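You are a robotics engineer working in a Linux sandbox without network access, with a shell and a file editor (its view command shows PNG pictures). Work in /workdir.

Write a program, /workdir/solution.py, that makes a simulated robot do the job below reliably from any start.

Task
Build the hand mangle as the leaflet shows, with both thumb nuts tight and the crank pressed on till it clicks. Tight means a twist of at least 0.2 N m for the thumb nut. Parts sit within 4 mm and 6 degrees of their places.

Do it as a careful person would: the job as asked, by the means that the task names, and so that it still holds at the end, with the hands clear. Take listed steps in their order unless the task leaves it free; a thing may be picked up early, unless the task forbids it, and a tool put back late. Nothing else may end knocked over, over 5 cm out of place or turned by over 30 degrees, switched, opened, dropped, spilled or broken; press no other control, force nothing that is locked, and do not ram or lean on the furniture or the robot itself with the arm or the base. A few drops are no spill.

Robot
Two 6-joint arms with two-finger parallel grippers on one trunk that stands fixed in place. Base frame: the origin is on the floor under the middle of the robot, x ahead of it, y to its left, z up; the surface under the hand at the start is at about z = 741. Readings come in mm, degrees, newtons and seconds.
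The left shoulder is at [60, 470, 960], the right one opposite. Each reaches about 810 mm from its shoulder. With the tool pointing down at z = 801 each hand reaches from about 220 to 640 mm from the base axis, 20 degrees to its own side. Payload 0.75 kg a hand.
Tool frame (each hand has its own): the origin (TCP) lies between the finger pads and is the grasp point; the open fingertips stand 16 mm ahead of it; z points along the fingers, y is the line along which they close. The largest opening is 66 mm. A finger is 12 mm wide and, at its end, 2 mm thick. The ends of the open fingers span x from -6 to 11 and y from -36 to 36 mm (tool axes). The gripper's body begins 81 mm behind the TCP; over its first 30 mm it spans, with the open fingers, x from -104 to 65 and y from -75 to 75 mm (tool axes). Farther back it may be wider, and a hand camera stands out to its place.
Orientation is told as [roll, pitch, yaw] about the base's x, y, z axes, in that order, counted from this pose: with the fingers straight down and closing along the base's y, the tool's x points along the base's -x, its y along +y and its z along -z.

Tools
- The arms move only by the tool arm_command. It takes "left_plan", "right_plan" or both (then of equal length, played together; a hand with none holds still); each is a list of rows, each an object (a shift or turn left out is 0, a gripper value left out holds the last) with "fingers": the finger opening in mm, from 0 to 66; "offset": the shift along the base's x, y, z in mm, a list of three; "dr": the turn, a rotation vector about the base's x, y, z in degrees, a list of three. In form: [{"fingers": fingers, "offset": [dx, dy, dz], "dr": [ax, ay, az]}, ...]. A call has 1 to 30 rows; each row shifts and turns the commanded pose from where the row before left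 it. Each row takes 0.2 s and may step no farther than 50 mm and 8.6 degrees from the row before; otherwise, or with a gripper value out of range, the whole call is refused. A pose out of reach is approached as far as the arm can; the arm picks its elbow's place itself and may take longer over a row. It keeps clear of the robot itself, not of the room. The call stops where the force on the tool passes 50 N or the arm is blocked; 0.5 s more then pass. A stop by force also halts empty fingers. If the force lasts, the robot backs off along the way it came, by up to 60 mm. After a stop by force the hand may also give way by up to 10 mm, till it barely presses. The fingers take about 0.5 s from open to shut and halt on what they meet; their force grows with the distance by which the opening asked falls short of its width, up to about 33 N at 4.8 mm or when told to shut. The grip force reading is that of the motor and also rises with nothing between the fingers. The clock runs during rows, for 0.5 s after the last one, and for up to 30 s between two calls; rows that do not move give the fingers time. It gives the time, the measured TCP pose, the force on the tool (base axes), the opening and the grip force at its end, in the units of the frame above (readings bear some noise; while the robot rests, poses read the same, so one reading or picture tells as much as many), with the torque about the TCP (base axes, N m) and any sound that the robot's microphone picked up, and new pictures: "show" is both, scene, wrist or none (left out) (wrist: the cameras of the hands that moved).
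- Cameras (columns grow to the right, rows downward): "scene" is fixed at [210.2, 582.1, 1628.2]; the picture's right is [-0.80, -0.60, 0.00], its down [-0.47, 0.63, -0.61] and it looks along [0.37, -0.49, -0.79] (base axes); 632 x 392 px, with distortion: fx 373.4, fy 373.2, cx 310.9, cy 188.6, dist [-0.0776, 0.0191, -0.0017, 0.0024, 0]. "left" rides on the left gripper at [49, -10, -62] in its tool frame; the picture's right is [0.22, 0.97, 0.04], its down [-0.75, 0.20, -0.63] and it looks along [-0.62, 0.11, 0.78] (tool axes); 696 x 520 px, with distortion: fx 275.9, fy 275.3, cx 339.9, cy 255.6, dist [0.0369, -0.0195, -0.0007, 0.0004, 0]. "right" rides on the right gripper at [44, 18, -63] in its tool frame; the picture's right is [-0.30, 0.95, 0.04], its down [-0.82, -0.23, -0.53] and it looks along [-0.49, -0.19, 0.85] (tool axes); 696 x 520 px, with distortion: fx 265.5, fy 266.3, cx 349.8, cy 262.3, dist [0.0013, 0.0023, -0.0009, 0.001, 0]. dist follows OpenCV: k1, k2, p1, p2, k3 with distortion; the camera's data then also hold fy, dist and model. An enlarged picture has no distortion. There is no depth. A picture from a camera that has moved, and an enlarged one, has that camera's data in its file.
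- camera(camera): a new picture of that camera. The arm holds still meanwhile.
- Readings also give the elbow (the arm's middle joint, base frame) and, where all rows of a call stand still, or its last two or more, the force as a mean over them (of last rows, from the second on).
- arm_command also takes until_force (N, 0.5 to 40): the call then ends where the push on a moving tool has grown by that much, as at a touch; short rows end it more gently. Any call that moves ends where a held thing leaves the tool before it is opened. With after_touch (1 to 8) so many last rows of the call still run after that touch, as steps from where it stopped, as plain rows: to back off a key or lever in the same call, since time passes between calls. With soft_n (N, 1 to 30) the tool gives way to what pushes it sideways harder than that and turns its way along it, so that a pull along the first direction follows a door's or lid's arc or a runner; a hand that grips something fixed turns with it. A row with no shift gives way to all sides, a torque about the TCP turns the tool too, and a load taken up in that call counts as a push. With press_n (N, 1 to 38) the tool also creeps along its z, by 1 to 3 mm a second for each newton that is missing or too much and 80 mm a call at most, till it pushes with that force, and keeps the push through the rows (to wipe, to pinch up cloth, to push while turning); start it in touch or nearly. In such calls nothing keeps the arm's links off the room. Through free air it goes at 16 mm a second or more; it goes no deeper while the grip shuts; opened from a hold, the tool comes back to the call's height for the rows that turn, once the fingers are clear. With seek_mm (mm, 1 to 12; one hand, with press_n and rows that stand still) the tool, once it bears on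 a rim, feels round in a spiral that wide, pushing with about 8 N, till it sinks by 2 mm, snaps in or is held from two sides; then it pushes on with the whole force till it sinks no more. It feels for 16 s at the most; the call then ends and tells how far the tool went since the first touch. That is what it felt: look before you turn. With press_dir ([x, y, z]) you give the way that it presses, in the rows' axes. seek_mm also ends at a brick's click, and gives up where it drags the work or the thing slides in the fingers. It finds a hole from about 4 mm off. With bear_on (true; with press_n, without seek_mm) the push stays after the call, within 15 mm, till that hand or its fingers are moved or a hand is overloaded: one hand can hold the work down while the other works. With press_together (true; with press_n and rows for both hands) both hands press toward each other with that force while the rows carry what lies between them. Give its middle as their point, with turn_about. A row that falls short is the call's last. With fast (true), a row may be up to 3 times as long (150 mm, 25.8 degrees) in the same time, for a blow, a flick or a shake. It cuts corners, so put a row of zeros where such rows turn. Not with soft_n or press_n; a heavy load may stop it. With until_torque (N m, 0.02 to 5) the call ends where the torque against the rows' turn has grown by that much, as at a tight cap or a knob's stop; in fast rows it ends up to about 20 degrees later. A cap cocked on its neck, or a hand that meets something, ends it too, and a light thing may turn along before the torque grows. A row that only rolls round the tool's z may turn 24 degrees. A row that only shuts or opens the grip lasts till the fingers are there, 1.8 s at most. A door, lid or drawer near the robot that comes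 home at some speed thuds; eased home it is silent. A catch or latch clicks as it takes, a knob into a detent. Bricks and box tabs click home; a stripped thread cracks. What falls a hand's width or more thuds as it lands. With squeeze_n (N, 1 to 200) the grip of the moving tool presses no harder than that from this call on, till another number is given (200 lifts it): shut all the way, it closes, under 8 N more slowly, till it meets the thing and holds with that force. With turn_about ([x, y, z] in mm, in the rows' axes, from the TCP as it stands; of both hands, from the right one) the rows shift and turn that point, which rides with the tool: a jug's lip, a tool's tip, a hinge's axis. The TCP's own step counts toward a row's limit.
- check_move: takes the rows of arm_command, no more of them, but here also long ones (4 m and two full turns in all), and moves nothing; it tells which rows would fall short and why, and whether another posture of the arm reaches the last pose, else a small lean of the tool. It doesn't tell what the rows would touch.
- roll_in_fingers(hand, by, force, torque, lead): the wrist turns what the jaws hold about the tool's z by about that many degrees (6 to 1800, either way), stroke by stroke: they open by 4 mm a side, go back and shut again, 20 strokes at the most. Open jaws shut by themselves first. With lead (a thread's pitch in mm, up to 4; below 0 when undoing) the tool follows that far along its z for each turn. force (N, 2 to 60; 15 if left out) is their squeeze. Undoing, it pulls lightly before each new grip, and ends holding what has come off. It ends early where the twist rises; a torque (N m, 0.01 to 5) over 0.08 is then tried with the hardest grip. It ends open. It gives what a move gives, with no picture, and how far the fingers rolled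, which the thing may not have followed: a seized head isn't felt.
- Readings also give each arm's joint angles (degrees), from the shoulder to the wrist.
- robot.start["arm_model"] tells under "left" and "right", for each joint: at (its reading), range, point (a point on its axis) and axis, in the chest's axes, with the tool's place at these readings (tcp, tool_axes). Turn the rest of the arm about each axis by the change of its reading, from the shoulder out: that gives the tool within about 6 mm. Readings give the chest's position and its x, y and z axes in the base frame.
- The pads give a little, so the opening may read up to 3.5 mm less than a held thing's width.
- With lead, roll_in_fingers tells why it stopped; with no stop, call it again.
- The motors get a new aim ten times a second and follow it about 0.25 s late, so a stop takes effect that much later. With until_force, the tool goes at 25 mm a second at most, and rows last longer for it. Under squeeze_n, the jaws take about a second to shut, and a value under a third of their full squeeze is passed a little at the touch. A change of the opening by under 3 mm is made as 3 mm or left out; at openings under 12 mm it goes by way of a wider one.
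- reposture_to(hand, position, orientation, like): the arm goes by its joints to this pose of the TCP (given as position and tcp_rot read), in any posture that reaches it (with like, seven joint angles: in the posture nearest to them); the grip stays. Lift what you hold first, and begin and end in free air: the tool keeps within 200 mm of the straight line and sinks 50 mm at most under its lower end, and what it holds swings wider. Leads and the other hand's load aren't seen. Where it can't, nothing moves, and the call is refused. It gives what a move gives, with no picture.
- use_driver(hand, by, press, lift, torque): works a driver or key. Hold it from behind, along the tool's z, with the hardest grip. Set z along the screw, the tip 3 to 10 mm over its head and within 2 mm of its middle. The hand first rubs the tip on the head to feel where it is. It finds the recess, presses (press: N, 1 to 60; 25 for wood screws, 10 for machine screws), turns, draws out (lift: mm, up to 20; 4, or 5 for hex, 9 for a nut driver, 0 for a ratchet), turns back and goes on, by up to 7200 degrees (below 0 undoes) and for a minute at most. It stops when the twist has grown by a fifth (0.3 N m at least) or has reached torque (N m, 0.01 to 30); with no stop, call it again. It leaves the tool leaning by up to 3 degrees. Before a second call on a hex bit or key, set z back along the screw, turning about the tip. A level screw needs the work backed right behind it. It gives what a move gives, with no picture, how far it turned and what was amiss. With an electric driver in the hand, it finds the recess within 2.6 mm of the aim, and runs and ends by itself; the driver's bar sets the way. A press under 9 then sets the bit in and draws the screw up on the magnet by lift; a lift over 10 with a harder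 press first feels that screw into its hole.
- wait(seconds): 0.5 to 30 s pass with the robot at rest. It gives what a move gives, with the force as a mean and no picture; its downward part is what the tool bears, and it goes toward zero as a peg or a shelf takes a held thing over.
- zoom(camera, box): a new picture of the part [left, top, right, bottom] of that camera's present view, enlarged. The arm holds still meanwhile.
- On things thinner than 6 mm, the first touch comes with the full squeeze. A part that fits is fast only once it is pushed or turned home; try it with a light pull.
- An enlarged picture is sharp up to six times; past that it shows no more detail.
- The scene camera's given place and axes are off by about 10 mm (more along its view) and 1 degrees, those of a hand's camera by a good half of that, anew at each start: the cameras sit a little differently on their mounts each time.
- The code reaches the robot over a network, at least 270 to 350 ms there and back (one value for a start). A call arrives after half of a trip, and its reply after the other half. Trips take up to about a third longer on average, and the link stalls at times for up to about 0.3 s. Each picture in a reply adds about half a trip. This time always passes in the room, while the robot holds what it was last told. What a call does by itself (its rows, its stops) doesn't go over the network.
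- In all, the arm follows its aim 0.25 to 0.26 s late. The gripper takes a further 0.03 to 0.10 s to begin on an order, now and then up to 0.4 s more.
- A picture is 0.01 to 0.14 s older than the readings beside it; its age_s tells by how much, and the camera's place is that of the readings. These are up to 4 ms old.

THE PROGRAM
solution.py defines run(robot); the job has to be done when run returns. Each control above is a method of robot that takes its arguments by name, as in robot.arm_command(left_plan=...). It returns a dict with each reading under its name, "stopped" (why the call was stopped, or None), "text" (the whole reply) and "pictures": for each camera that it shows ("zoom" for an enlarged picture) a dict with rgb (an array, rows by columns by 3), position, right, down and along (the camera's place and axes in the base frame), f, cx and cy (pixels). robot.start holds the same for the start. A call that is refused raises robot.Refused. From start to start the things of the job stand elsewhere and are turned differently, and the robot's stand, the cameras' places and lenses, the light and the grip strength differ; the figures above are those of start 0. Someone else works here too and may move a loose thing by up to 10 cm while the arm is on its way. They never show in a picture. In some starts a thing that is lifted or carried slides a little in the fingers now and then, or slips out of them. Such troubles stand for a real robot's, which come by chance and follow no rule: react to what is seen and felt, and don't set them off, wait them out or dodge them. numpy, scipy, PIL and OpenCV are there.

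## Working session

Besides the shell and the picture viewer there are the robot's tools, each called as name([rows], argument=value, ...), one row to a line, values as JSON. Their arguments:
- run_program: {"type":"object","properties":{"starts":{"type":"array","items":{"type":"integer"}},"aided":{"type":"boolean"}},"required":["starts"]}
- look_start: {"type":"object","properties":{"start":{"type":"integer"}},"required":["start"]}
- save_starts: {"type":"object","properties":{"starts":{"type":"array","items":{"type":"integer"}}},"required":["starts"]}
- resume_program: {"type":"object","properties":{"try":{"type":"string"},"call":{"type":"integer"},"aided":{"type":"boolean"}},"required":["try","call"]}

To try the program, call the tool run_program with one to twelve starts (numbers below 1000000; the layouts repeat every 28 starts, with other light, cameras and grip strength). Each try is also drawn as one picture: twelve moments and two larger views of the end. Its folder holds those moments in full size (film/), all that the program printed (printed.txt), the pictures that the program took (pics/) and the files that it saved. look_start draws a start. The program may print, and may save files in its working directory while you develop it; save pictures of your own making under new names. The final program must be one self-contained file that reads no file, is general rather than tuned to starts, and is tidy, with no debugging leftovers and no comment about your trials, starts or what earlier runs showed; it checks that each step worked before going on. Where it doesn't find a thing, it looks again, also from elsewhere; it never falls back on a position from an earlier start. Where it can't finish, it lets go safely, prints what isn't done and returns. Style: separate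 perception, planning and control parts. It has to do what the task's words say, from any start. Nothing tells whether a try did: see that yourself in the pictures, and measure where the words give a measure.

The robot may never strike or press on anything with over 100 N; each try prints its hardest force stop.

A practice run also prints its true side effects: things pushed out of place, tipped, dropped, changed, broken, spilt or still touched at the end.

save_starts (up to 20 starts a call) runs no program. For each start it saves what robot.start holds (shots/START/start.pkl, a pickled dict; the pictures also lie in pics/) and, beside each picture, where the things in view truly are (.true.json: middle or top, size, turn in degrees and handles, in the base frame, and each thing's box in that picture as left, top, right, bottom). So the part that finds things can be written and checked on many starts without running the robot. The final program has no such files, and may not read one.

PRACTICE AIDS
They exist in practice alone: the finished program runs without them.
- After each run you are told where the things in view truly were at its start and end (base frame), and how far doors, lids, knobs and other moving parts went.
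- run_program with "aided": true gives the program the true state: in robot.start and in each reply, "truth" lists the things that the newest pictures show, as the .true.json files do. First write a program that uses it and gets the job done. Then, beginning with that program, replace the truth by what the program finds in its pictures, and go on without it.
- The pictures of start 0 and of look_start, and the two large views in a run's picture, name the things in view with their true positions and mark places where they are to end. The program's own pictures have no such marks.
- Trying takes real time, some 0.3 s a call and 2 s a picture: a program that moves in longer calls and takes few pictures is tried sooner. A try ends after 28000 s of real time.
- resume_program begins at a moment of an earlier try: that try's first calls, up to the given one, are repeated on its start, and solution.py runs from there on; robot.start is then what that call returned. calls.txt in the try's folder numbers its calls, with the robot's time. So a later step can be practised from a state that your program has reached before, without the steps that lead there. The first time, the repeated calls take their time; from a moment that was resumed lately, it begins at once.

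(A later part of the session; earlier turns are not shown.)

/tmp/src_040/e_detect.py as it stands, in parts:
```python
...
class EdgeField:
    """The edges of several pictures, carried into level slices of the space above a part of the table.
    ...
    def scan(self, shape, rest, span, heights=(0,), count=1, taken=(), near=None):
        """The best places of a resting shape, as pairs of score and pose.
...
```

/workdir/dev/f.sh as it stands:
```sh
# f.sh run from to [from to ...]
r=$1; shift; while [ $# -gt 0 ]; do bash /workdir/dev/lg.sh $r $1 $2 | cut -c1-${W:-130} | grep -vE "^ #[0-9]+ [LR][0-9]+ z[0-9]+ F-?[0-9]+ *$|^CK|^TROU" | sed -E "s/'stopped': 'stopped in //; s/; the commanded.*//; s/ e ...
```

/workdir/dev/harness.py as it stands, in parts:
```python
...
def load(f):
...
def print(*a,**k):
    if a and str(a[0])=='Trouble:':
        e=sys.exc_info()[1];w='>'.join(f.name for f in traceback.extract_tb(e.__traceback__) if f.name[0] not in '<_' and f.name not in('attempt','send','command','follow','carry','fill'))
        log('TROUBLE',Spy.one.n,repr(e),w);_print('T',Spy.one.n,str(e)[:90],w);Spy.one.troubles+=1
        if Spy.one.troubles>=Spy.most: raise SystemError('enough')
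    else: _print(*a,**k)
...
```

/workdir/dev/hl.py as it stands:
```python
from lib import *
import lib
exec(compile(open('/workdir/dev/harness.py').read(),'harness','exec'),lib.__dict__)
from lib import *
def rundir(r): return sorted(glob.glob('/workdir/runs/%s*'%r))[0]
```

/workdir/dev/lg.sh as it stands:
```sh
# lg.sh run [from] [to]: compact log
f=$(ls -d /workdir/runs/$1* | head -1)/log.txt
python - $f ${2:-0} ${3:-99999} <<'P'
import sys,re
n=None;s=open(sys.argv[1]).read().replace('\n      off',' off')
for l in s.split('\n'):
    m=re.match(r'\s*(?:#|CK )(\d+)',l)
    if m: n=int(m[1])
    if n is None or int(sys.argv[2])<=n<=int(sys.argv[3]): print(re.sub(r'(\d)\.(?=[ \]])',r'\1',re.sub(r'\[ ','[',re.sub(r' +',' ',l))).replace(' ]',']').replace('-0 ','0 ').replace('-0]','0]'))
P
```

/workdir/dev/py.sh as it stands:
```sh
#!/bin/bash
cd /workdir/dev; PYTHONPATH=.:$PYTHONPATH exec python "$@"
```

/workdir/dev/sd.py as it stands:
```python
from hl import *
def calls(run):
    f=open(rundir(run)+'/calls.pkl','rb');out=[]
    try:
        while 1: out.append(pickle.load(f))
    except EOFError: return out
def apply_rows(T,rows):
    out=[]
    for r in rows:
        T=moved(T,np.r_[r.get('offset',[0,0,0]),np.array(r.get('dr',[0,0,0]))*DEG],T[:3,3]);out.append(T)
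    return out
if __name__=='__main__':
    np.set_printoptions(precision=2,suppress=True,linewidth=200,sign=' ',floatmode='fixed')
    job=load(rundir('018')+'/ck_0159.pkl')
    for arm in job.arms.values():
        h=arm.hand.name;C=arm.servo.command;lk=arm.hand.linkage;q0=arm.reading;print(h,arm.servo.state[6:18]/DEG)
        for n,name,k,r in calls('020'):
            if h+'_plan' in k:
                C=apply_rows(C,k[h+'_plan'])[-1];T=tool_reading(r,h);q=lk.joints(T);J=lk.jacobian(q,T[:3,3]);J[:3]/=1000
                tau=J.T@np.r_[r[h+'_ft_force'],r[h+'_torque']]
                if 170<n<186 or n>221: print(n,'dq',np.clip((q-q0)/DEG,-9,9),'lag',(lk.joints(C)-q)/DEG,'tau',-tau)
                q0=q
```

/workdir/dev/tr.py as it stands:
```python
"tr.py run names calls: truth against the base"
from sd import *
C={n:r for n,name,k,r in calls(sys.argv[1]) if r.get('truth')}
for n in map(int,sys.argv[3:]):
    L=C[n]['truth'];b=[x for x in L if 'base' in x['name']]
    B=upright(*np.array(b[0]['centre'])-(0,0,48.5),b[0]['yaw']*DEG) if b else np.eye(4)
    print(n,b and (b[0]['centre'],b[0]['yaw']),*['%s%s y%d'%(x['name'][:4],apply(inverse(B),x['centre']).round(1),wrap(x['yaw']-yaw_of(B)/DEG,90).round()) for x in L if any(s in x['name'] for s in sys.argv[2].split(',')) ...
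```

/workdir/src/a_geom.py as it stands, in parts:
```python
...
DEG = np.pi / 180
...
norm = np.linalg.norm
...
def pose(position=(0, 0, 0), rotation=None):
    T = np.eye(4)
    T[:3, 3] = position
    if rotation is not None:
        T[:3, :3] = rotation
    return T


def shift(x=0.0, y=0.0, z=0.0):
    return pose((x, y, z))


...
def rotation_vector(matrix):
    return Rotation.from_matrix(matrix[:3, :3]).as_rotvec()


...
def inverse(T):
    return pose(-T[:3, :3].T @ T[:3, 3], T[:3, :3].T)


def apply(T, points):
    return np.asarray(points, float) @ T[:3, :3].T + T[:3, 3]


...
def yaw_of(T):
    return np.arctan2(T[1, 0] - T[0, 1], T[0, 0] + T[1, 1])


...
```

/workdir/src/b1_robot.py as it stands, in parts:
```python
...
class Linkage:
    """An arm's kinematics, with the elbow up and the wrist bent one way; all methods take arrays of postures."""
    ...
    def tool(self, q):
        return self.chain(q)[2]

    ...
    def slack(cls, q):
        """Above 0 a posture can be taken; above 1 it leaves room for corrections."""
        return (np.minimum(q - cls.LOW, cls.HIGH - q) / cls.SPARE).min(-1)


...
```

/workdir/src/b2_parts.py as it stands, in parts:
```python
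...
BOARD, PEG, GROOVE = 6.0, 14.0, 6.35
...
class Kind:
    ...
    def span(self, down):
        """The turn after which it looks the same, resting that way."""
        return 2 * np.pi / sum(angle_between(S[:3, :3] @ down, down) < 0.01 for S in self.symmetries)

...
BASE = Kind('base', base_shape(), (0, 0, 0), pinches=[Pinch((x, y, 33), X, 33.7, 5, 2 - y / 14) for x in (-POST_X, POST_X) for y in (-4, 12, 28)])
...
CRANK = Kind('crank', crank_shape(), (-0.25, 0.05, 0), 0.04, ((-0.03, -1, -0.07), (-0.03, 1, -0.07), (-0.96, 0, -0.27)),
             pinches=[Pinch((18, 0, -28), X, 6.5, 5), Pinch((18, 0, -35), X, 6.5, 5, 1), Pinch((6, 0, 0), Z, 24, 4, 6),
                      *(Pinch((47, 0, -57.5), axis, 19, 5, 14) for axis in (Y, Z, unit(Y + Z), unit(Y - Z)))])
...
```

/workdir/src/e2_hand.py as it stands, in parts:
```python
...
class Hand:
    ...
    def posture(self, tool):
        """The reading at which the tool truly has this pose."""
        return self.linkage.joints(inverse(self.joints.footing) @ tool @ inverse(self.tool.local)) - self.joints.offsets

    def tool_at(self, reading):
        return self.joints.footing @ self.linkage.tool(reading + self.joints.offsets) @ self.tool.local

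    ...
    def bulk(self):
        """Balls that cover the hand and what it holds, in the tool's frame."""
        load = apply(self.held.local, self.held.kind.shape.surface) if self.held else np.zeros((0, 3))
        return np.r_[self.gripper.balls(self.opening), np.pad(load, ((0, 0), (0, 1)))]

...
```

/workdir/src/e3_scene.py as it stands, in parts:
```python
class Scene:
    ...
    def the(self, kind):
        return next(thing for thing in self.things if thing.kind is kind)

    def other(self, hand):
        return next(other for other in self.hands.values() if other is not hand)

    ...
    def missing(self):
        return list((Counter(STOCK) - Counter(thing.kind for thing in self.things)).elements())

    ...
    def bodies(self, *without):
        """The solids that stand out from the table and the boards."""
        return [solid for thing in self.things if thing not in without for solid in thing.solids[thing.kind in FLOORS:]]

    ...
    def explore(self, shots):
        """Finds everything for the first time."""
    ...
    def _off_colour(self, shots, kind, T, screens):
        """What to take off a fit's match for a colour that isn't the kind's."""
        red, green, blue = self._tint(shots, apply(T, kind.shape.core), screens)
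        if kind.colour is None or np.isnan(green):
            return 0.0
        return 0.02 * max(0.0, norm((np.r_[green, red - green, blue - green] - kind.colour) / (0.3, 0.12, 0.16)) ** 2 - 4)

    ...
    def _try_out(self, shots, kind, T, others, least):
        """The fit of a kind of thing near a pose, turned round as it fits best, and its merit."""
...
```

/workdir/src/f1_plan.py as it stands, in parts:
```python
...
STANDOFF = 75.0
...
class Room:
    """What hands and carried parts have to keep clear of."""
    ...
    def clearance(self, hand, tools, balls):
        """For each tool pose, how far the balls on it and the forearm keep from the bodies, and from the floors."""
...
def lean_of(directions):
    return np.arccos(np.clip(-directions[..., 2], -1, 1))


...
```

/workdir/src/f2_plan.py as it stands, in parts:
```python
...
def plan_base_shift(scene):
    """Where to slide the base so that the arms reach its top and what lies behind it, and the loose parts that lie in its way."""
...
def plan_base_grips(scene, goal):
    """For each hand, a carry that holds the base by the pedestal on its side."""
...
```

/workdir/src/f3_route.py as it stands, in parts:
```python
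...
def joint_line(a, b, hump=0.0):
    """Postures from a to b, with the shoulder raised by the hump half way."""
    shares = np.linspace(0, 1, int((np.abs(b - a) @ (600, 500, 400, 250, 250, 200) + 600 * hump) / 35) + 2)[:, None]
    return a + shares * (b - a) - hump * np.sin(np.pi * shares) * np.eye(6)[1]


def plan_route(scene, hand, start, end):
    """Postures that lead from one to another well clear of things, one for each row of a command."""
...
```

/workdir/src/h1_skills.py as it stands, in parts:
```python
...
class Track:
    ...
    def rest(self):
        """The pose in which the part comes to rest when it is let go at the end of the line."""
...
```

```bash
cd /workdir/dev; cat > /tmp/a.py <<'E'
from hl import *
job=load(rundir('055_start39')+'/ck_0151.pkl');S=job.scene
site,bl=plan_base_shift(S);b=S.the(BASE)
print(b.pose[:3,3],yaw_of(b.pose)/DEG,site[:3,3],yaw_of(site)/DEG,bl)
cs=plan_base_grips(S,site)
for c in cs:
    h=c.hand;T=c.tool(b.pose);so=T@shift(z=-STANDOFF)
    print(h.name,c.pinch.point,T[:3,3],lean_of(T[:3,2])/DEG,T[:3,2],h.posture(T)/DEG,h.posture(so)/DEG,Linkage.slack(h.posture(so)))
    h.opening=48
    room=Room(S,extra=S.other(h).solids)
    print(room.clearance(h,np.array([T,so]),h.bulk()))
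    arm=job.arms[h]
    print(arm.servo.aim/DEG)
    try: print(len(plan_route(S,h,arm.servo.aim,h.posture(so))))
    except Trouble as e: print(e)
    for k in range(0,200,20):
        q=h.posture(shift(z=k)@so);print(k,q/DEG,Linkage.slack(q).round(2),room.clearance(h,h.tool_at(q)[None],h.bulk()))
    L=joint_line(arm.servo.aim,h.posture(shift(z=120)@so))
    print(Linkage.slack(L).round(2))
    break
E
./py.sh /tmp/a.py; cat ../src/b1_robot.py
```

```text
[513.4 -50.4 739.8] -100.00580494949754 [433.4 -20.4 739.8] -92.00580494949756 []
left (-117.0, 28, 33) [554.4  61.2 781.8] 22.499278035575152 [ 0.4 -0.1 -0.9] [-44.   60.9  46.1  18.8  58.4 142.4] [-45.7  48.7  56.4  19.1  60.7 141.2] 3.219828051902563
(array([-19.3, -17.6]), array([25., 25.]))
[  6.5 -25.4 107.5   3.9 101.4   9.4]
the left arm finds no free route
0 [-45.7  48.7  56.4  19.1  60.7 141.2] 3.22 (array([-17.6]), array([25.]))
20 [-45.7  47.4  54.9  18.6  63.4 142. ] 3.08 (array([-21.1]), array([25.]))
40 [-45.7  46.4  53.   18.2  66.3 142.9] 2.91 (array([-22.8]), array([25.]))
60 [-45.7  45.6  50.6  17.8  69.4 143.7] 2.69 (array([-11.7]), array([25.]))
80 [-45.7  45.1  47.6  17.5  72.7 144.6] 2.42 (array([0.2]), array([25.]))
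100 [-45.7  45.   44.   17.2  76.3 145.5] 2.09 (array([6.4]), array([25.]))
120 [-45.7  45.4  39.4  16.9  80.4 146.5] 1.67 (array([6.3]), array([25.]))
140 [-45.7  46.6  33.4  16.7  85.1 147.6] 1.13 (array([18.5]), array([25.]))
160 [-45.7  49.4  24.   16.6  91.5 149.1] 0.27 (array([25.]), array([25.]))
180 [-45.7  54.   11.2  16.6  99.5 150.9] -0.89 (array([25.]), array([25.]))
[2.8 2.8 2.9 2.9 3.  3.  3.1 3.1 3.2 3.2 3.3 3.3 3.4 3.4 3.4 3.5 3.5 3.6 3.6 3.7 3.7 3.8 3.8 3.9 3.9 4.  4.  4.  4.1 4.1 4.2 4.2 4.3 4.3 4.4 4.4 4.4 4.3 4.2 4.2 4.  4.  3.9 3.8 3.7 3.6 3.5 3.4 3.3
 3.2 3.1 3.  2.9 2.8 2.7 2.6 2.5 2.4 2.3 2.2 2.1 2.  2.  1.9 1.8 1.7]
# =============================================================================
# Model of the robot
# =============================================================================

DOWNWARD = np.diag([-1.0, 1.0, -1.0])
WIDEST = 66.0
FINGERTIP = 16.0
PAD_MIDDLE = 3.0
STAND = [Solid(corners((-200, -700, 765), (183, 700, 835)))] + [Solid(corners((0, y - 65, 835), (125, y + 65, 1020))) for y in (-470, 470)]


def spins(axis, angles):
    """Rotation matrices about the axis numbered 0, 1 or 2, for an array of angles."""
    i, j = (axis + 1) % 3, (axis + 2) % 3
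    R = np.zeros(np.shape(angles) + (3, 3))
    R[..., axis, axis] = 1
    R[..., i, i] = R[..., j, j] = np.cos(angles)
    R[..., j, i] = np.sin(angles)
    R[..., i, j] = -R[..., j, i]
    return R


class Linkage:
    """An arm's kinematics, with the elbow up and the wrist bent one way; all methods take arrays of postures."""

    UPPER_ARM = np.array([59.5, 0.0, 300.0])
    FOREARM = 300.0
    HAND = 199.75
    LOW = np.array([-130, -95, 21, -165, 9, -168]) * DEG
    HIGH = np.array([130, 68, 160, 165, 121, 168]) * DEG
    SPARE = np.array([5, 4, 11, 8, 7, 7]) * DEG
    STRENGTH = 11.0

    def __init__(self, shoulder):
        self.shoulder = np.asarray(shoulder, float)

    def chain(self, q):
        """The joints' axes, a point on each axis, and the tool's pose."""
        waist = spins(2, q[..., 0])
        elbow = self.shoulder + waist @ spins(1, q[..., 1]) @ self.UPPER_ARM
        forearm = waist @ spins(1, q[..., 1] + q[..., 2]) @ spins(2, q[..., 3])
        wrist = elbow + self.FOREARM * forearm[..., 2]
        tool = np.zeros(q.shape[:-1] + (4, 4))
        tool[..., :3, :3] = forearm @ spins(1, q[..., 4]) @ spins(2, q[..., 5])
        tool[..., :3, 3] = wrist + self.HAND * tool[..., :3, 2]
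        tool[..., 3, 3] = 1
        shoulder = np.broadcast_to(self.shoulder, elbow.shape)
        axes = [waist[..., 2], waist[..., 1], waist[..., 1], forearm[..., 2], forearm[..., 1], tool[..., :3, 2]]
        return np.stack(axes, -2), np.stack([shoulder, shoulder, elbow, wrist, wrist, wrist], -2), tool

    def tool(self, q):
        return self.chain(q)[2]

    def jacobian(self, q, pivot):
        axes, points, _ = self.chain(q)
        return np.c_[np.cross(axes, pivot - points), axes].T

    def joints(self, tool):
        """The posture for a tool pose; out of reach the elbow comes out straight, which is beyond its limit."""
        wrist = tool[..., :3, 3] - self.HAND * tool[..., :3, 2] - self.shoulder
        upper, crook = norm(self.UPPER_ARM), np.arctan2(self.UPPER_ARM[0], self.UPPER_ARM[2])
        cosine = ((wrist ** 2).sum(-1) - upper ** 2 - self.FOREARM ** 2) / (2 * upper * self.FOREARM)
        bend = np.arccos(np.clip(cosine, -1, 1))
        waist = np.arctan2(wrist[..., 1], wrist[..., 0])
        lean = (np.arctan2(norm(wrist[..., :2], axis=-1), wrist[..., 2])
                - np.arctan2(self.FOREARM * np.sin(bend), upper + self.FOREARM * np.cos(bend)))
        R = spins(1, -lean - bend) @ spins(2, -waist) @ tool[..., :3, :3]
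        return np.stack([waist, lean - crook, bend + crook, np.arctan2(R[..., 1, 2], R[..., 0, 2]),
                         np.arccos(np.clip(R[..., 2, 2], -1, 1)), np.arctan2(R[..., 2, 1], -R[..., 2, 0])], -1)

    def weights(self, q):
        """The torque on each joint, in N m, from the arm's own weight and from a kilogram at the tool."""
        axes, points, tool = self.chain(q)
        shoulder, elbow, wrist = (points[..., number, :] for number in (1, 2, 3))
        masses = [(0.8, (shoulder + elbow) / 2, 2), (0.7, 0.4 * elbow + 0.6 * wrist, 3),
                  (0.7, tool[..., :3, :] @ (-10, 0, -115, 1), 6), (1.0, tool[..., :3, 3], 6)]
        *own, load = [-9.81e-3 * mass * np.cross(axes, centre[..., None, :] - points)[..., 2] * (np.arange(6) < bearers)
                      for mass, centre, bearers in masses]
        return sum(own), load

    def burden(self, q, mass):
        """Above 1 the shoulder can hold and lower a load, but not lift it."""
        own, load = self.weights(q)
        return (own + mass * load)[..., 1] / self.STRENGTH

    @classmethod
    def slack(cls, q):
        """Above 0 a posture can be taken; above 1 it leaves room for corrections."""
        return (np.minimum(q - cls.LOW, cls.HIGH - q) / cls.SPARE).min(-1)


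class Gripper:
    """The hand's bulk in its tool frame: balls for clearance, solids for what it hides from a camera."""

    def __init__(self, camera):
        self.lens = camera[:3, 3]
        eye = self.lens - 9 * camera[:3, 2]
        body = [(*eye, 17), (eye[0] + 2, 0.7 * eye[1], -88, 14), (35, 0.3 * eye[1], -95, 15)]
        body += [(x, y, -93, 15) for y in np.arange(-63, 64, 18) for x in np.array([-1, 1]) * (19 - abs(y) / 4.2)]
        body += [(0, y, -90, 15) for y in (-18, 0, 18)]
        body += [(x, y, -118, 22) for x in (-40, -65, -90) for y in (-8, 8)] + [(-98, y, -102, 12) for y in (-14, 14)]
        body += [(0, 0, z, 34) for z in range(-125, -216, -30)]
        self.body = np.array(body, float)
        finger = []
        for depth in (1.2, 4.5, 8.5, 13, 19, 26, 35, 46, 59, 73, 87):
            low, high, inner, outer = self._section(depth)
            radius = (outer - inner) / 2
            count = int(np.ceil((high - low - 2 * radius) / max(1.3 * radius, 3.5))) + 1
            finger += [(x, inner + radius, FINGERTIP - depth, radius)
                       for x in np.linspace(low + 0.8 * radius, high - 0.8 * radius, count)]
        self.finger = np.array(finger)

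    @staticmethod
    def _section(depth):
        """A finger's extent in x, and its inner and outer face, at some depth behind its tip."""
        depth = min(depth, 70)
        return -2.5 - 0.31 * depth, 9 + 0.33 * depth, 0.05 * depth, 2.2 + 0.36 * depth

    def balls(self, opening):
        """Rows of centre and radius; the fingers' come first."""
        finger = self.finger + (0, opening / 2, 0, 0)
        return np.r_[finger, finger * (1, -1, 1, 1), self.body]

    def fingers(self, opening, margin):
        solids = []
        for side in (-1, 1):
            points = []
            for depth in (-margin, 70, 97):
                low, high, inner, outer = self._section(depth)
                points += [(x, side * (y + opening / 2), FINGERTIP - depth)
                           for x in (low - margin, high + margin) for y in (inner - margin / 2, outer + margin)]
            solids.append(Solid(points))
        return solids

    @staticmethod
    def outline(opening):
        """The edges of the fingers that the hand's camera sees against the room."""
        edge = np.array([(12.7, 12.4, -24), (7.7, 2.3, 0), (7.7, 0, 0), (-2, 0, 0), (-18.1, 4.4, -45)]) + (0, opening / 2, FINGERTIP)
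        return Shape().path(edge).path(edge * (1, -1, 1))

    def solids(self, opening):
        boxes = [((-30, -77, -106), (30, 77, -80)), ((-110, -25, -138), (0, 25, -98)),
                 ((-35, -35, -230), (35, 35, -100)), (self.lens - (12, 18, 36), self.lens + (24, 18, 8))]
        return self.fingers(opening, 2.0) + [Solid(corners(*box)) for box in boxes]


def leaning(x, y, z, bearing, tilt, roll=0):
    """A tool pose with the fingers tilted from straight down toward a bearing (degrees)."""
    return shift(x, y, z) @ turn(Z, bearing * DEG) @ turn(Y, -tilt * DEG) @ pose(rotation=DOWNWARD) @ turn(Z, roll * DEG)
```

```bash
cd /workdir/dev; W=200 bash f.sh 055_start39 557 572 1166 1204; grep SURVEY ../runs/055_start39/log.txt | cut -c1-300; python tr.py 055_start39 crank 36 130 211 593 1148 1166| cut -c1-200
```

```text
 #557 base 78/308 | red 83/297 d1.9,1.8 | post 83/190 | long 84/315
 seated [1.3 -2 0.3 -1.6 -0.9 0.2]
PICK short left pinch (0, 0, 0) skew [0 0] lean 28/41 from [563.3 306.4 767.9] to [519.2 -51.7 861.3] seat t1204
 #559 L1 z1100 F3 w58.2 
 #561 base 80/406 | short 83/325 d0.7,1.2 | bar 92/373
 #562 L3 z794 F2 off -0.1,0.5,-0.7
 #563 base 81/189 | short 86/403 | bar 93/405
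 #564 L5 z770 F3 off 0.2,-0.4,0.3
 #565 L1 z770 F4 w43.5 
 #566 L6 z809 F-9 off 2.8,-0.9,6.7 r0.7
 #567 base 86/237 | short* 83/433 d0.5,0.7 | bar 93/375
PUT short left pinch (0, 0, 0) skew [0 0] lean 30/41 from [566.5 304.5 808.1] to [519.2 -51.7 861.3] seat t1221
 #570 base 83/378 | short* 86/429
 #571 L14 z947 F-5 {row 4 (left hand): the force on the tool passed its limit at 56 N (the readings are from after the stop)
 #572 base 76/278 | short* 79/430

PICK crank right pinch (47, 0, -57.5) skew [0 0] lean 15/75 from [624.9 -413.6 744.2] to [492.4 -198.7 817.3] seat t2461
 #1167 R1 z891 F-4 w33.0 
 #1169 base 77/86 | crank 76>77/231 d1.4,0.6 
 #1170 R4 z829 F2 off -2.1,1.1,-1.0
 #1171 crank 80/268 
 #1172 R5 z802 F1 off 0.2,-0.2,0.1
 #1173 R1 z802 F1 w17.3 
 #1174 R4 z835 F-5 off 0.1,0.6,0.2
 #1175 crank* 86/291 d0.8,0.9 
PUT crank right pinch (47, 0, -57.5) skew [0 0] lean 15/74 from [623.9 -412.3 777.8] to [492.4 -198.7 817.3] seat t2501
 #1177 base 70>73/272 d1.0,0.1 | crank* 67/293 
 #1179 base 67>68/286 d0.8,0.2 | crank* 72/292 
 #1181 base 71>72/235 | crank* 71>72/290 | long 56/92 d0.8,0.9 | red 61/161 d1.4,0.6
 #1182 L1 z1099 F0 w0.0 
 #1184 base 68/389 d1.4,0.2 | long 66/178 | short 68/227 d1.4,1.1 | red 81/40 d1.6,1.6 | beech 86/42 d0.8,0.6 | pan 71/269 d1.5,1.9
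 #1185 L12 z765 F3 off 1.6,-1.7,2.0
 #1190 base 66>69/260 | crank* 71/289 | long 53/99 | red 61/166
 #1191 R6 z842 F4 offR 0.9,-1.0,-0.1
 #1192 base 69/229 | crank* 71>72/291 | long 62/94 | short 70/115 d1.1,0.6 | red 65/179 | beech 80/94 d1.1,1.4 | black 64/238 d1.0,2.7
 miss 1.6 h 5.1 1.4,-0.2,0.4
 #1193 R5 z842 F2 offR 1.2,-0.5,0.4
 #1194 base 70/226 | crank* 72/289 | long 59/88 | short 70/113 | red 66/205 | beech 77/95 | black 61/239
 miss 1.8 h 4.1 1.6,-0.4,-0.1
 #1195 R5 z842 F3 offR 0.8,-0.3,0.2
 #1196 base 66/231 | crank* 71>72/290 | long 62/88 | short 70/115 | red 67/209 | beech 81/99 | black 60/231
 miss 0.8 h 4.0 0.7,-0.2,-0.4
 #1197 R2 z842 F3 off 1.1,-3.9,-1.1
 #1198 R2 z846 F-2 off -2.4,-0.5,0.7
 #1199 base 65/258 | crank* 35>73/295 d6.7,15.7 | long 60/87 | short 66/143 | red 71/189 | beech 75/97 | black 65/242
 arrived False h 2.9 [2.5 -0.5 1.9 7.2 -13.2 -4.8]
 #1201 L1 z770 F-2 w13.1 
 #1202 L6 z818 F-4 off 4.3,-0.1,-0.0
 #1203 base 66>68/356 d1.1,0.0 | long 53/224 | short 71/97 d0.9,0.0 | beech 70/34 | pan 73/238
 #1204 R3 z844 F-8 off -0.2,2.3,0.4


SURVEY gone [] new [] missing ['crank']
SURVEY gone [] new [] missing ['crank']
SURVEY gone [] new [] missing ['crank']
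SURVEY gone [] new [] missing ['crank']
SURVEY gone [('pan', array([400.2,  26.4, 748.4]))] new [('pan', array([398. , -40.2, 746.2]), 1)] missing ['crank']
SURVEY gone [('pan', array([398. , -40.2, 746.3]))] new [('pan', array([399.1, -41.1, 747. ]), 1)] missing ['crank']
SURVEY gone [] new [] missing ['crank']
SURVEY gone [] new [] missing ['crank']
SURVEY gone [] new [] missing ['crank']
SURVEY gone [] new [('crank', array([ 625.6, -441.3,  777.2]), 87)] missing []
36 ([584.0, -58.0, 789.0], -107.0)
130 ([508.0, -44.0, 789.0], -99.0)
211 ([508.0, -44.0, 789.0], -99.0)
593 ([508.0, -44.0, 789.0], -99.0)
1148 ([508.0, -44.0, 789.0], -99.0)
1166 ([508.0, -44.0, 789.0], -99.0)
```

```bash
cd /workdir; cat src/e_detect.py src/e3_scene.py
```

```text
# =============================================================================
# Perception: finding things on the table
# =============================================================================

class EdgeField:
    """The edges of several pictures, carried into level slices of the space above a part of the table.

    An edge that really lies in a slice falls on the same cells from every picture, while all others smear out.
    """

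    LEVEL = 4.0
    BINS = 12
    UPRIGHT = -1

    def __init__(self, pictures, low, high, table, cell=2.5, known=(), images=None):
        self.low, self.table, self.cell = np.asarray(low, float), table, cell
        self.size = np.ceil(np.subtract(high, low) / cell).astype(int)
        self.pictures = pictures
        self.images = images or [self._directions(picture, picture.mask([*STAND, *known])) for picture in pictures]
        self._slices, self._layers = {}, {}

    def regridded(self, low, high, cell):
        return EdgeField(self.pictures, low, high, self.table, cell, images=self.images)

    def _directions(self, picture, mask):
        """For each pixel: its edge as a level one (two channels) and as an upright one, times its worth, and its worth."""
        strength, direction = picture.edges()
        x, y = np.meshgrid(*((np.arange(n, dtype=np.float32) - float(c)) / float(f)
                             for n, c, f in zip(picture.size, picture.centre, picture.focal)))
        R = picture.camera[:3, :3].astype(np.float32)
        cos, sin = np.cos(direction), np.sin(direction)
        nx, ny, nz = cv2.split(cv2.transform(cv2.merge([cos, sin, -cos * x - sin * y]), R))
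        length = np.sqrt(1 + x ** 2 + y ** 2)
        steep = np.clip(-(R[2, 0] * x + R[2, 1] * y + R[2, 2]) / length, 0, 0.999)
        sharpness = float(picture.focal[0] / (picture.eye[2] - self.table)) * steep * length
        worth = np.minimum(1.3 * sharpness, 1) ** 2 * steep * mask
        level = nx ** 2 + ny ** 2 + 1e-9
        channels = [(nx ** 2 - ny ** 2) / level, 2 * nx * ny / level, 1 - 2 * nz ** 2 / (level + nz ** 2) / (1 - steep ** 2)]
        blur = max(0.7, 0.5 * self.cell * float(np.median(sharpness[::8, ::8])))
        gain = np.hypot(1, blur / 1.3)
        image = cv2.merge([channel * strength * worth * float(gain) for channel in channels] + [worth])
        return (4000 * cv2.GaussianBlur(image, (0, 0), blur)).astype(np.int16)

    def _slice(self, level):
        if level not in self._slices:
            total = np.zeros((self.size[1], self.size[0], 4), np.float32)
            for picture, image in zip(self.pictures, self.images):
                corner = np.r_[self.low, self.table + level * self.LEVEL] - picture.eye
                homography = picture.lens @ picture.camera[:3, :3].T @ np.c_[self.cell * X, self.cell * Y, corner]
                total += cv2.warpPerspective(image, homography, tuple(self.size), flags=cv2.INTER_LINEAR | cv2.WARP_INVERSE_MAP)
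            mean = total[..., :3] / (total[..., 3:] + 0.05 * total[..., 3].max() + 1e-6)
            self._slices[level] = np.rint(200 * mean).astype(np.int16)
        return self._slices[level]

    def _layer(self, level, direction):
        if (level, direction) not in self._layers:
            angle = 2 * np.pi * direction / self.BINS
            mix = Z if direction == self.UPRIGHT else np.r_[-np.cos(angle), -np.sin(angle), 0]
            self._layers[level, direction] = np.clip(cv2.transform(self._slice(level), mix[None]), -30, 100)
        return self._layers[level, direction]

    @staticmethod
    def _template(shape, rest, most):
        """Points and directions of a resting shape's edges, the denser the more often they are seen from above."""
        rows = shape.edges(apply(inverse(rest), (0, 0, 1e4)))
        points, along = apply(rest, rows[:, :3]), rows[:, 3:6] @ rest[:3, :3].T
        solids = shape.placed(rest)
        eyes = [(250 * np.cos(angle), 250 * np.sin(angle), 500) for angle in (np.arange(8) + 0.5) * np.pi / 4]
        seen = np.mean([~np.any([solid.hides(points, eye, -0.25) for solid in solids], 0) for eye in eyes], 0)
        density = np.cumsum(seen ** 2 * rows[:, 6])
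        keep = np.searchsorted(density, (np.arange(most) + 0.5) / most * density[-1])
        return points[keep], along[keep]

    def scan(self, shape, rest, span, heights=(0,), count=1, taken=(), near=None):
        """The best places of a resting shape, as pairs of score and pose.

        It is turned within the span, lies in no taken solid, and within near (a centre and a radius) if that is given.
        """
        points, along = self._template(shape, rest, int(np.clip(2.5 * shape.radius, 60, 160)))
        reach = norm(points[:, :2], axis=1).max()
        yaws = np.linspace(0, span, int(span * reach / (1.3 * self.cell)) + 1, endpoint=False)
        choices = list(itertools.product(heights, yaws))
        columns, rows = self.size
        best, chosen = np.zeros((rows, columns), np.int16), np.zeros((rows, columns), np.int16)
        for number, (height, yaw) in enumerate(choices):
            cells = np.rint(apply(upright(0, 0, height, yaw), points) / (self.cell, self.cell, self.LEVEL)).astype(int)
            bins = np.rint((np.arctan2(along[:, 1], along[:, 0]) + yaw) * self.BINS / np.pi).astype(int) % self.BINS
            bins[np.abs(along[:, 2]) > 0.7] = self.UPRIGHT
            score = np.zeros_like(best)
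            for (i, j, level), direction in zip(cells.tolist(), bins.tolist()):
                if abs(i) < columns and abs(j) < rows:
                    score[max(-j, 0):rows - max(j, 0), max(-i, 0):columns - max(i, 0)] += \
                        self._layer(level, direction)[max(j, 0):rows + min(j, 0), max(i, 0):columns + min(i, 0)]
            np.copyto(chosen, number, where=score > best)
            np.maximum(best, score, out=best)
        for solid in taken:
            cv2.fillConvexPoly(best, cv2.convexHull(np.rint((solid.vertices[:, :2] - self.low) / self.cell).astype(np.int32)), 0)
        if near:
            best[norm(self.low + self.cell * np.indices(self.size).T - near[0][:2], axis=2) > near[1]] = 0
        self._layers.clear()
        self._slices = {level: edges for level, edges in self._slices.items() if level < 16}
        places = []
        for _ in range(count):
            _, score, _, cell = cv2.minMaxLoc(best)
            height, yaw = choices[chosen[cell[::-1]]]
            places.append((score / (100 * len(points)), upright(*(self.low + self.cell * np.array(cell)), self.table + height, yaw) @ rest))
            cv2.circle(best, cell, int(min(0.7 * shape.radius, 24) / self.cell), -1, -1)
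        return places
class Scene:
    """The hands, the table and the things on it."""

    FLOOR = errors(0.3, 0.1)
    LOW, HIGH = np.array([190, -720]), np.array([840, 640])

    def __init__(self, start):
        self.estimate = Estimate()
        self.hands = {name: Hand(name, start, self.estimate) for name in ('left', 'right')}
        self.top = self.estimate.add(Frame(None, shift(z=741)), errors((0, 0, 10), (0.1, 0.1, 0)))
        self.things = []

    @property
    def level(self):
        return self.top.pose[2, 3]

    def the(self, kind):
        return next(thing for thing in self.things if thing.kind is kind)

    def other(self, hand):
        return next(other for other in self.hands.values() if other is not hand)

    def part_in(self, seat):
        return next((thing for thing in self.things if thing.seat is seat), None)

    def lying(self):
        return [thing for thing in self.things if thing.loose and not thing.holder]

    def missing(self):
        return list((Counter(STOCK) - Counter(thing.kind for thing in self.things)).elements())

    def add(self, kind, T, doubt):
        self.things.append(self.estimate.add(Thing(kind, self.top, T), doubt))
        return self.things[-1]

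    def solids(self, *without):
        return [solid for thing in self.things if thing not in without for solid in thing.solids]

    def bodies(self, *without):
        """The solids that stand out from the table and the boards."""
        return [solid for thing in self.things if thing not in without for solid in thing.solids[thing.kind in FLOORS:]]

    def unsettle(self, thing, share):
        """Allows for a thing having moved by a share of its leeway."""
        self.estimate.loosen({thing: share}, thing.middle, thing.leeway())

    def sway(self):
        """Allows for the base having been nudged, and for the posts having swayed about their places with the parts on them."""
        base = self.the(BASE)
        self.unsettle(base, 0.05)
        stack = {thing: apply(thing.local, thing.kind.shape.vertices) for thing in self.things if thing.seat}
        for side in (-1, 1):
            shares = {thing: (0.5 + side * points[:, 0].mean() / (2 * POST_X)) * points[:, 2].max() / POST_TOP for thing, points in stack.items()}
            self.estimate.loosen(shares, base.middle, freedom(base.middle, (1.5, 1.5, 0)))
        for thing in stack:
            self.unsettle(thing, 0.1)
            if thing.kind not in (NUT, CRANK):
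                place = base.pose @ thing.kind.alike(thing.seat.place, thing.local)
                self.estimate.absorb(thing, base, Fit(place, thing.middle, np.diag(errors(6, 6) ** -2)), errors())

    def ground(self, thing):
        """Takes in that a loose thing rests on the table or on a board, where it lies nearly so."""
        kind, middle = thing.kind, thing.middle
        shadow = apply(thing.pose, kind.shape.vertices) * (1, 1, 0) + (self.level + 1) * Z
        on_board = np.any([self.the(board).solids[0].distance(shadow) < 0 for board in BOARDS], 0).mean()
        rise = self.level + BOARD * on_board + apply(kind.rest(kind.downs[0]), kind.shape.middle)[2] - middle[2]
        if on_board in (0, 1) and thing.tilt < 10 * DEG and abs(rise) < 9 and kind not in (WASHER, CRANK):
            self.estimate.absorb(thing, self.top, Fit(shift(z=rise) @ thing.pose, middle, np.diag(errors(2 * Z))), errors())

    def grasp(self, hand, thing, grip, pinch):
        """From now on the thing moves with the hand."""
        self.estimate.hand_over(thing, hand.tool)
        hand.held, hand.grip, hand.pinch, hand.wedged, thing.holder, thing.seat = thing, grip, pinch, True, hand, None
        self.unsettle(thing, 0.3)
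        self.square(hand)

    def square(self, hand):
        """Once the fingers have closed to its width, they have squared and centred the held thing."""
        thing = hand.held
        if hand.wedged and hand.opening < hand.pinch.width + 2:
            skew, touch = hand.skew, apply(thing.local @ hand.grip, (PAD_MIDDLE, 0, FINGERTIP - hand.pinch.depth))
            thing.local = shift(y=-touch[1]) @ turn(unit(np.cross((thing.local @ hand.grip)[:3, 1], Y)), skew, touch) @ thing.local
            self.unsettle(thing, min(skew / (8 * DEG), 1.3))
            hand.wedged = False

    def release(self, hand, T, seat=None):
        """From now on the held thing rests near this pose, on the table or in a seat."""
        thing = hand.held
        self.estimate.hand_over(thing, self.the(BASE) if seat else self.top)
        hand.held, thing.holder, thing.seat = None, None, seat
        thing.local, thing.lift = inverse(thing.parent.pose) @ T, max(thing.lift, seat.way[2] if seat else 0)
        self.unsettle(thing, 0.4)

    def drop(self, hand):
        """Notes that the held thing has fallen out of a hand, to somewhere near the table below."""
        thing = hand.held
        self.release(hand, shift(*thing.middle[:2], self.level) @ thing.kind.rest(thing.kind.downs[0]))
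        thing.missed = True

    def refit(self, shot, thing, least=20, jumpy=False):
        """Corrects the estimate if a picture shows a thing, and returns the fit, or None if it is out of view.

        A jumpy thing is also looked for within its leeway.
        """
        kind, pivot, camera = thing.kind, thing.middle, shot.hand.camera
        giver = thing.holder.solids if thing.holder is self.other(shot.hand) else []
        with shot.moment():
            screens = self._in_the_way(self.bodies(thing) + giver, [shot], pivot, kind.shape.radius)
            basis = 1.3 * self.estimate.freedom(thing, camera, pivot)
            fit = fit_pose([shot], kind.shape, thing.pose, pivot, basis, screens)
            if fit.count < least:
                return None
            if jumpy and fit.match < 0.8:
                wide = np.c_[basis, thing.leeway()]
                other = fit_pose([shot], kind.shape, thing.pose, pivot, np.linalg.cholesky(wide @ wide.T), screens, 4)
                if other.count > 0.7 * fit.count and other.match > max(fit.match + 0.08, kind.least_match + 0.04):
                    self.unsettle(thing, 1)
                    fit = other
            if kind.shown_by(fit):
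                shot.fits[thing] = fit.placed(inverse(shot.camera))
                self.estimate.absorb(thing, camera, fit, self.FLOOR)
        return fit

    def reconsider(self, shots, thing):
        """Tries the other poses that a thing may have; returns True if one of them is taken for being clearly better."""
        shape, poses = thing.kind.shape, [thing.pose, *thing.guises()]
        if len(poses) == 1:
            return False
        screens = self._in_the_way(self.bodies(thing), shots, thing.middle, 2 * shape.radius)
        pivots = [apply(T, shape.middle) for T in poses]
        fits = [fit_pose(shots, shape, T, pivot, freedom(pivot, 4, 4), screens) for T, pivot in zip(poses, pivots)]
        merits = self._merits(shots, thing.kind, fits, screens) * [fit.count / (fit.count + 20) for fit in fits]
        best = fits[merits.argmax()]
        if merits.max() < merits[0] + 0.1 or best.match < max(fits[0].match, thing.kind.least_match + 0.1):
            return False
        thing.local = inverse(thing.parent.pose) @ best.pose
        self.estimate.fade(thing, 0, errors(2, 3))
        return True

    def observe(self, shot, *wanted):
        """Takes in a picture from the work; returns those of the wanted things that are missed.

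        The base is judged together with the parts on it.
        """
        hand, base = shot.hand, self.the(BASE)
        if hand.held:
            self.square(hand)
            self.unsettle(hand.held, 0.8 if hand.wedged else 0.1)
        near = [thing for thing in self.things if thing.kind not in FLAT and norm(thing.skin - hand.tool.pose[:3, 3], axis=1).min() < 110]
        evidence = 0.0
        for thing in dict.fromkeys([base, *wanted, *near]):
            if thing in wanted and thing in self.lying():
                self.reconsider([shot], thing)
            fit = self.refit(shot, thing, 60 if thing is base else 20, thing in wanted)
            if fit and thing in wanted and not thing.kind.shown_by(fit) and self.reconsider([shot], thing):
                fit = self.refit(shot, thing)
            if not fit:
                continue
            if thing in wanted and thing is not base:
                thing.missed = not thing.kind.shown_by(fit)
                if thing in self.lying() and not thing.missed:
                    self.ground(thing)
            elif thing.loose:
                thing.missed |= fit.count > 150 and fit.match < 0.25
            else:
                evidence += fit.count * (fit.match - thing.kind.least_match)
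        base.missed = evidence < -20
        return [thing for thing in wanted if thing.missed]

    def stays(self, shots, thing):
        """Whether most of the best pictures show a thing in its place."""
        self.unsettle(thing, 0.2)
        views = sorted(shots, key=lambda shot: -shot.sight(thing.kind.shape, thing.pose))[:4]
        if thing.seat:
            self.reconsider(views, thing)
        fits = [self.refit(shot, thing) for shot in views]
        return sum(1 if thing.kind.shown_by(fit) else -1 for fit in fits if fit) >= 0

    def recheck(self, shots):
        """Finds the base and the loose things again; returns the parts that were not in their places."""
        base = self.the(BASE)
        if not self.stays(shots, base):
            field = EdgeField(shots, self.LOW, self.HIGH, self.level, 4)
            base.local = inverse(self.top.pose) @ field.scan(BASE.shape, np.eye(4), 2 * np.pi)[0][1]
            self.unsettle(base, 1)
            if not self.stays(shots, base):
                raise Lost("the base isn't to be seen")
        gone = [thing for thing in self.lying() if thing.missed or not self.stays(shots, thing)]
        return self.find_anew(shots, gone) + [thing for thing in self.things if thing.seat and thing.missed]

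    def find_anew(self, shots, gone):
        """Searches the table for these things, and returns them as they are found; one that shows nowhere is kept where it was."""
        self.things = [thing for thing in self.things if thing not in gone]
        known = len(self.things)
        self.take_stock(shots)
        for thing in gone:
            if thing.kind in self.missing():
                self.things.append(thing)
        return self.things[known:]

    def explore(self, shots):
        """Finds everything for the first time."""
        self.things = []
        self.calibrate(shots)
        self.take_stock(shots)
        if set(self.missing()) & set(BOARDS):
            self.things = []
            raise Lost("a board isn't to be seen")
        self.settle(shots)
        self.find_table(shots)

    def settle(self, shots):
        """Works the estimate out anew from the fits in pictures of a scene that stood still."""
        for _ in range(2):
            self.estimate.restart()
            for shot in shots:
                with shot.moment():
                    for thing, fit in shot.fits.items():
                        self.estimate.absorb(thing, shot.hand.camera, fit.placed(shot.camera), self.FLOOR)
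                        shot.renew()
            for thing in self.lying():
                self.ground(thing)
        for shot in shots:
            shot.renew()

    def calibrate(self, shots):
        """Finds the base, and from its many views how far the arms' readings are off."""
        shape = BASE.shape
        ahead = upright(*(self.LOW + self.HIGH) / 2, self.level, np.pi / 2)
        for first in sorted(shots, key=lambda shot: -shot.sight(shape, ahead)):
            T = EdgeField([first], self.LOW, self.HIGH, self.level, 5).scan(shape, np.eye(4), 2 * np.pi)[0][1]
            fit = fit_pose([first], shape, T, T[:3, 3], freedom(T[:3, 3], 12, 3))
            if fit.match > 0.62:
                break
        else:
            raise Trouble("the base isn't to be seen")
        base = self.add(BASE, upright(*fit.pose[:2, 3], self.level, yaw_of(fit.pose)), errors((40, 40, 0), (0, 0, 8)))
        for shot in sorted(shots, key=lambda shot: (shot is not first, -shot.sight(shape, base.pose))):
            self.refit(shot, base, 60)
        self.settle(shots)
        for hand in self.hands.values():
            own = [shot for shot in shots if shot.hand is hand and shot.fits]
            if len(own) < 4:
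                raise Trouble(f'the {hand.name} camera shows the base too seldom')
            hand.paint = self._tint(own, apply(base.pose, shape.core))

    @staticmethod
    def _tint(shots, points, screens=()):
        tints = []
        for shot in shots:
            seen = shot.shows(points, screens)
            if seen.mean() > 0.4:
                tints.append(np.log(np.median(shot.sample(shot.rgb, shot.pixels(points[seen])), 0) + 8) - shot.hand.paint)
        return np.median(tints, 0) if tints else np.full(3, np.nan)

    def _off_colour(self, shots, kind, T, screens):
        """What to take off a fit's match for a colour that isn't the kind's."""
        red, green, blue = self._tint(shots, apply(T, kind.shape.core), screens)
        if kind.colour is None or np.isnan(green):
            return 0.0
        return 0.02 * max(0.0, norm((np.r_[green, red - green, blue - green] - kind.colour) / (0.3, 0.12, 0.16)) ** 2 - 4)

    @staticmethod
    def _in_the_way(solids, shots, centre, radius):
        """The solids that may hide something of a ball from these pictures."""
        centres = np.reshape([solid.ball[0] for solid in solids], (-1, 3))
        radii = np.array([solid.ball[1] for solid in solids])
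        near = np.zeros(len(solids), bool)
        for shot in shots:
            line = centre - shot.eye
            share = np.clip((centres - shot.eye) @ line / (line @ line), 0, 1)
            near |= norm(shot.eye + share[:, None] * line - centres, axis=1) < radii + radius
        return list(itertools.compress(solids, near))

    @staticmethod
    def _merits(shots, kind, fits, screens):
        """The matches of rival fits; among the best ones, the kind's mark adds or takes off."""
        merits = np.array([fit.match for fit in fits])
        for number in np.flatnonzero(merits > merits.max() - 0.15) if kind.mark else ():
            T, pivot = fits[number].pose, fits[number].pivot
            mark = refine_pose(shots, kind.mark, T, T, pivot, freedom(pivot, 0.2, 20 / kind.shape.radius), screens + kind.shape.placed(T), (3,))
            merits[number] += (mark.match - 0.3) * mark.count / (mark.count + 10)
        return merits

    def _try_out(self, shots, kind, T, others, least):
        """The fit of a kind of thing near a pose, turned round as it fits best, and its merit."""
        shape, pivot = kind.shape, apply(T, kind.shape.middle)
        shots = sorted(shots, key=lambda shot: -shot.sight(shape, T))[:5]
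        screens = self._in_the_way(others, shots, pivot, shape.radius)
        off_colour = self._off_colour(shots, kind, T, screens)
        if off_colour > 0.85 - least or any(solid.distance(apply(T, shape.core)).min() < -2 for solid in screens):
            return None, 0.0
        basis = freedom(pivot, (4, 4, 0), (0, 0, 2)) if kind in FLAT else freedom(pivot, (2, 2, 1.2), min(6, 200 / shape.radius))
        fits = [fit_pose(shots, shape, T, pivot, basis, screens, 1)]
        if fits[0].match - off_colour < least - 0.12:
            return None, 0.0
        fits += [fit_pose(shots, shape, fits[0].pose @ likeness, pivot, basis / 2, screens, 0) for likeness in kind.likenesses]
        merits = self._merits(shots, kind, fits, screens) - off_colour - [0.2 * ((fit.pose @ inverse(T))[2, 2] < 0.5) for fit in fits]
        best = fits[merits.argmax()]
        unmarked = kind is LONG_ROLLER and merits.max() < best.match - off_colour + 0.08
        return (None, 0.0) if unmarked or best.match - off_colour < least else (best, merits.max())

    def search(self, field, kind, hard, instead=None, near=None):
        """The best fit of a kind of thing where no known thing is, or None; instead names a thing that has gone.

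        A hard search tries more places and all the ways in which it can lie, and is content with less.
        """
        boards = [thing for thing in self.things if thing.kind in BOARDS]
        shape, others = kind.shape, self.bodies(instead, *(boards if kind in (POST, WASHER) else ()))
        if kind in BOARDS:
            others = [board.solids[0] for board in boards]
        heights = (0,) if kind in FLAT else (0, BOARD, PEG) if kind is WASHER else (0, BOARD)
        least = 0.15 if kind in FIXTURES else kind.least_match - 0.03 if hard or shape.radius > 60 else 0.62
        best, most = None, 0.0
        for number, down in enumerate(kind.downs[:None if hard else 1]):
            tries = 16 if hard and not number else 4
            for score, T in field.scan(shape, kind.rest(down), kind.span(down), heights, tries, others, near):
                score -= 0.1 * bool(number)
                if score + 0.8 + 0.4 * bool(kind.mark) > most:
                    fit, merit = self._try_out(field.pictures, kind, T, others, least)
                    if fit and score + merit > most:
                        best, most = fit, score + merit
        return best

    def take_stock(self, shots):
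        """Adds what the pictures show of the missing things; the short roller is the one that isn't the long one."""
        for hard in (False, False, True):
            if not self.missing():
                break
            fine = EdgeField(shots, self.LOW, self.HIGH, self.level, known=self.bodies())
            coarse = fine.regridded((100, -800), (1000, 800), 4)
            for kind in self.missing():
                if kind is SHORT_ROLLER and LONG_ROLLER in self.missing():
                    continue
                fit = self.search(coarse if kind.shape.radius > 120 else fine, kind, hard)
                if fit:
                    fixed = kind in FIXTURES
                    doubt = errors((8, 8, 0), (0, 0, 2)) if fixed else errors(2, min(4, 100 / kind.shape.radius))
                    thing = self.add(kind, fit.pose, doubt)
                    for shot in sorted(shots, key=lambda shot: -shot.sight(kind.shape, fit.pose))[:0 if fixed else 5]:
                        self.refit(shot, thing)

    def find_table(self, shots):
        field = EdgeField(shots, (100, -850), (1000, 850), self.level, 5, self.solids())
        near = np.mean([self.the(kind).middle for kind in BOARDS], 0) + 130 * X
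        T = field.scan(TABLE.shape, shift(y=-350), 2 * np.pi, near=(near, 110))[0][1]
        self.add(TABLE, T, errors())
```

```bash
cd /workdir/dev; cat > /tmp/a.py <<'E'
from hl import *
import time
job=load(rundir('055_start39')+'/ck_1166.pkl');cr=job.scene.the(CRANK);T0=cr.pose
print(T0,CRANK.downs,CRANK.least_match,CRANK.shape.radius,[ (CRANK.span(d)/DEG) for d in CRANK.downs])
for n in (36,56):
    S,shots,*a=load(rundir('055_start39')+'/survey_%04d.pkl'%n)
    lib.log=lambda *a:None
    if n==36: S.explore(shots)
    print(n,S.level,[k.name for k in S.missing()],len(shots))
    fine=EdgeField(shots,S.LOW,S.HIGH,S.level,known=S.bodies())
    others=S.bodies()
    for i,down in enumerate(CRANK.downs):
        for score,T in fine.scan(CRANK.shape,CRANK.rest(down),CRANK.span(down),(0,BOARD),16 if i==0 else 4,others):
            d=norm(apply(T,CRANK.shape.middle)-cr.middle)
            if d<70 or i:
                fit,m=S._try_out(shots,CRANK,T,others,0.3)
                print(i,round(score,2),apply(T,CRANK.shape.middle),int(d),int(norm(rotation_vector(T@inverse(T0)))/DEG),fit and round(fit.match,2),round(m,2))
    fit,m=S._try_out(shots,CRANK,T0,others,0.3);print('true',fit and fit.match,m, S._off_colour(shots,CRANK,T0,[]))
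    print([(t.kind.name,t.middle) for t in S.things if norm(t.middle-cr.middle)<130])
E
./py.sh /tmp/a.py
```

```text
[[  -0.     1.    -0.   624.9]
 [  -0.     0.     1.  -413.6]
 [   1.     0.     0.   744.2]
 [   0.     0.     0.     1. ]] ((-0.03, -1, -0.07), (-0.03, 1, -0.07), (-0.96, 0, -0.27)) 0.5 51.61172347442004 [np.float64(360.0), np.float64(360.0), np.float64(360.0)]
36 743.4176996635072 ['crank'] 16
1 0.54 [415.1 349.9 754.7] 819 89 None 0.0
1 0.52 [420.1 379.9 754.7] 846 89 0.38 0.3
1 0.52 [412.6 312.4 754.7] 783 89 0.36 0.31
1 0.51 [ 342.6 -432.6  754.7] 284 89 None 0.0
2 0.41 [616.2 117.5 777.3] 558 88 None 0.0
2 0.4 [646.3 115.2 777.3] 556 103 None 0.0
2 0.39 [593.7 120.  777.3] 562 88 None 0.0
2 0.38 [334.9  98.8 771.3] 613 16 None 0.0
true 0.659120745434578 0.659120745434578 0.0186388172109973
[('square post', array([ 592.5, -340.8,  847.2])), ('thumb nut', array([ 565.8, -549.8,  751.3]))]
56 741.8149996749962 ['crank'] 25
1 0.48 [405.1 214.9 753.1] 692 89 None 0.0
1 0.48 [ 342.6 -432.6  753.1] 284 89 None 0.0
1 0.47 [402.6 179.9 753.1] 660 89 None 0.0
1 0.47 [415.1 352.4 753.1] 821 89 None 0.0
2 0.42 [ 625.1 -443.7  775.7] 2 15 None 0.0
2 0.35 [337.4 103.8 769.7] 616 16 None 0.0
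2 0.34 [357.4 251.3 775.7] 742 16 None 0.0
2 0.33 [ 573.7 -240.1  775.7] 207 84 None 0.0
true 0.6532671953259055 0.6532671953259055 0.02776148953388729
[('square post', array([ 593.3, -340.9,  845.6])), ('thumb nut', array([ 566.7, -550.2,  750.1]))]
```

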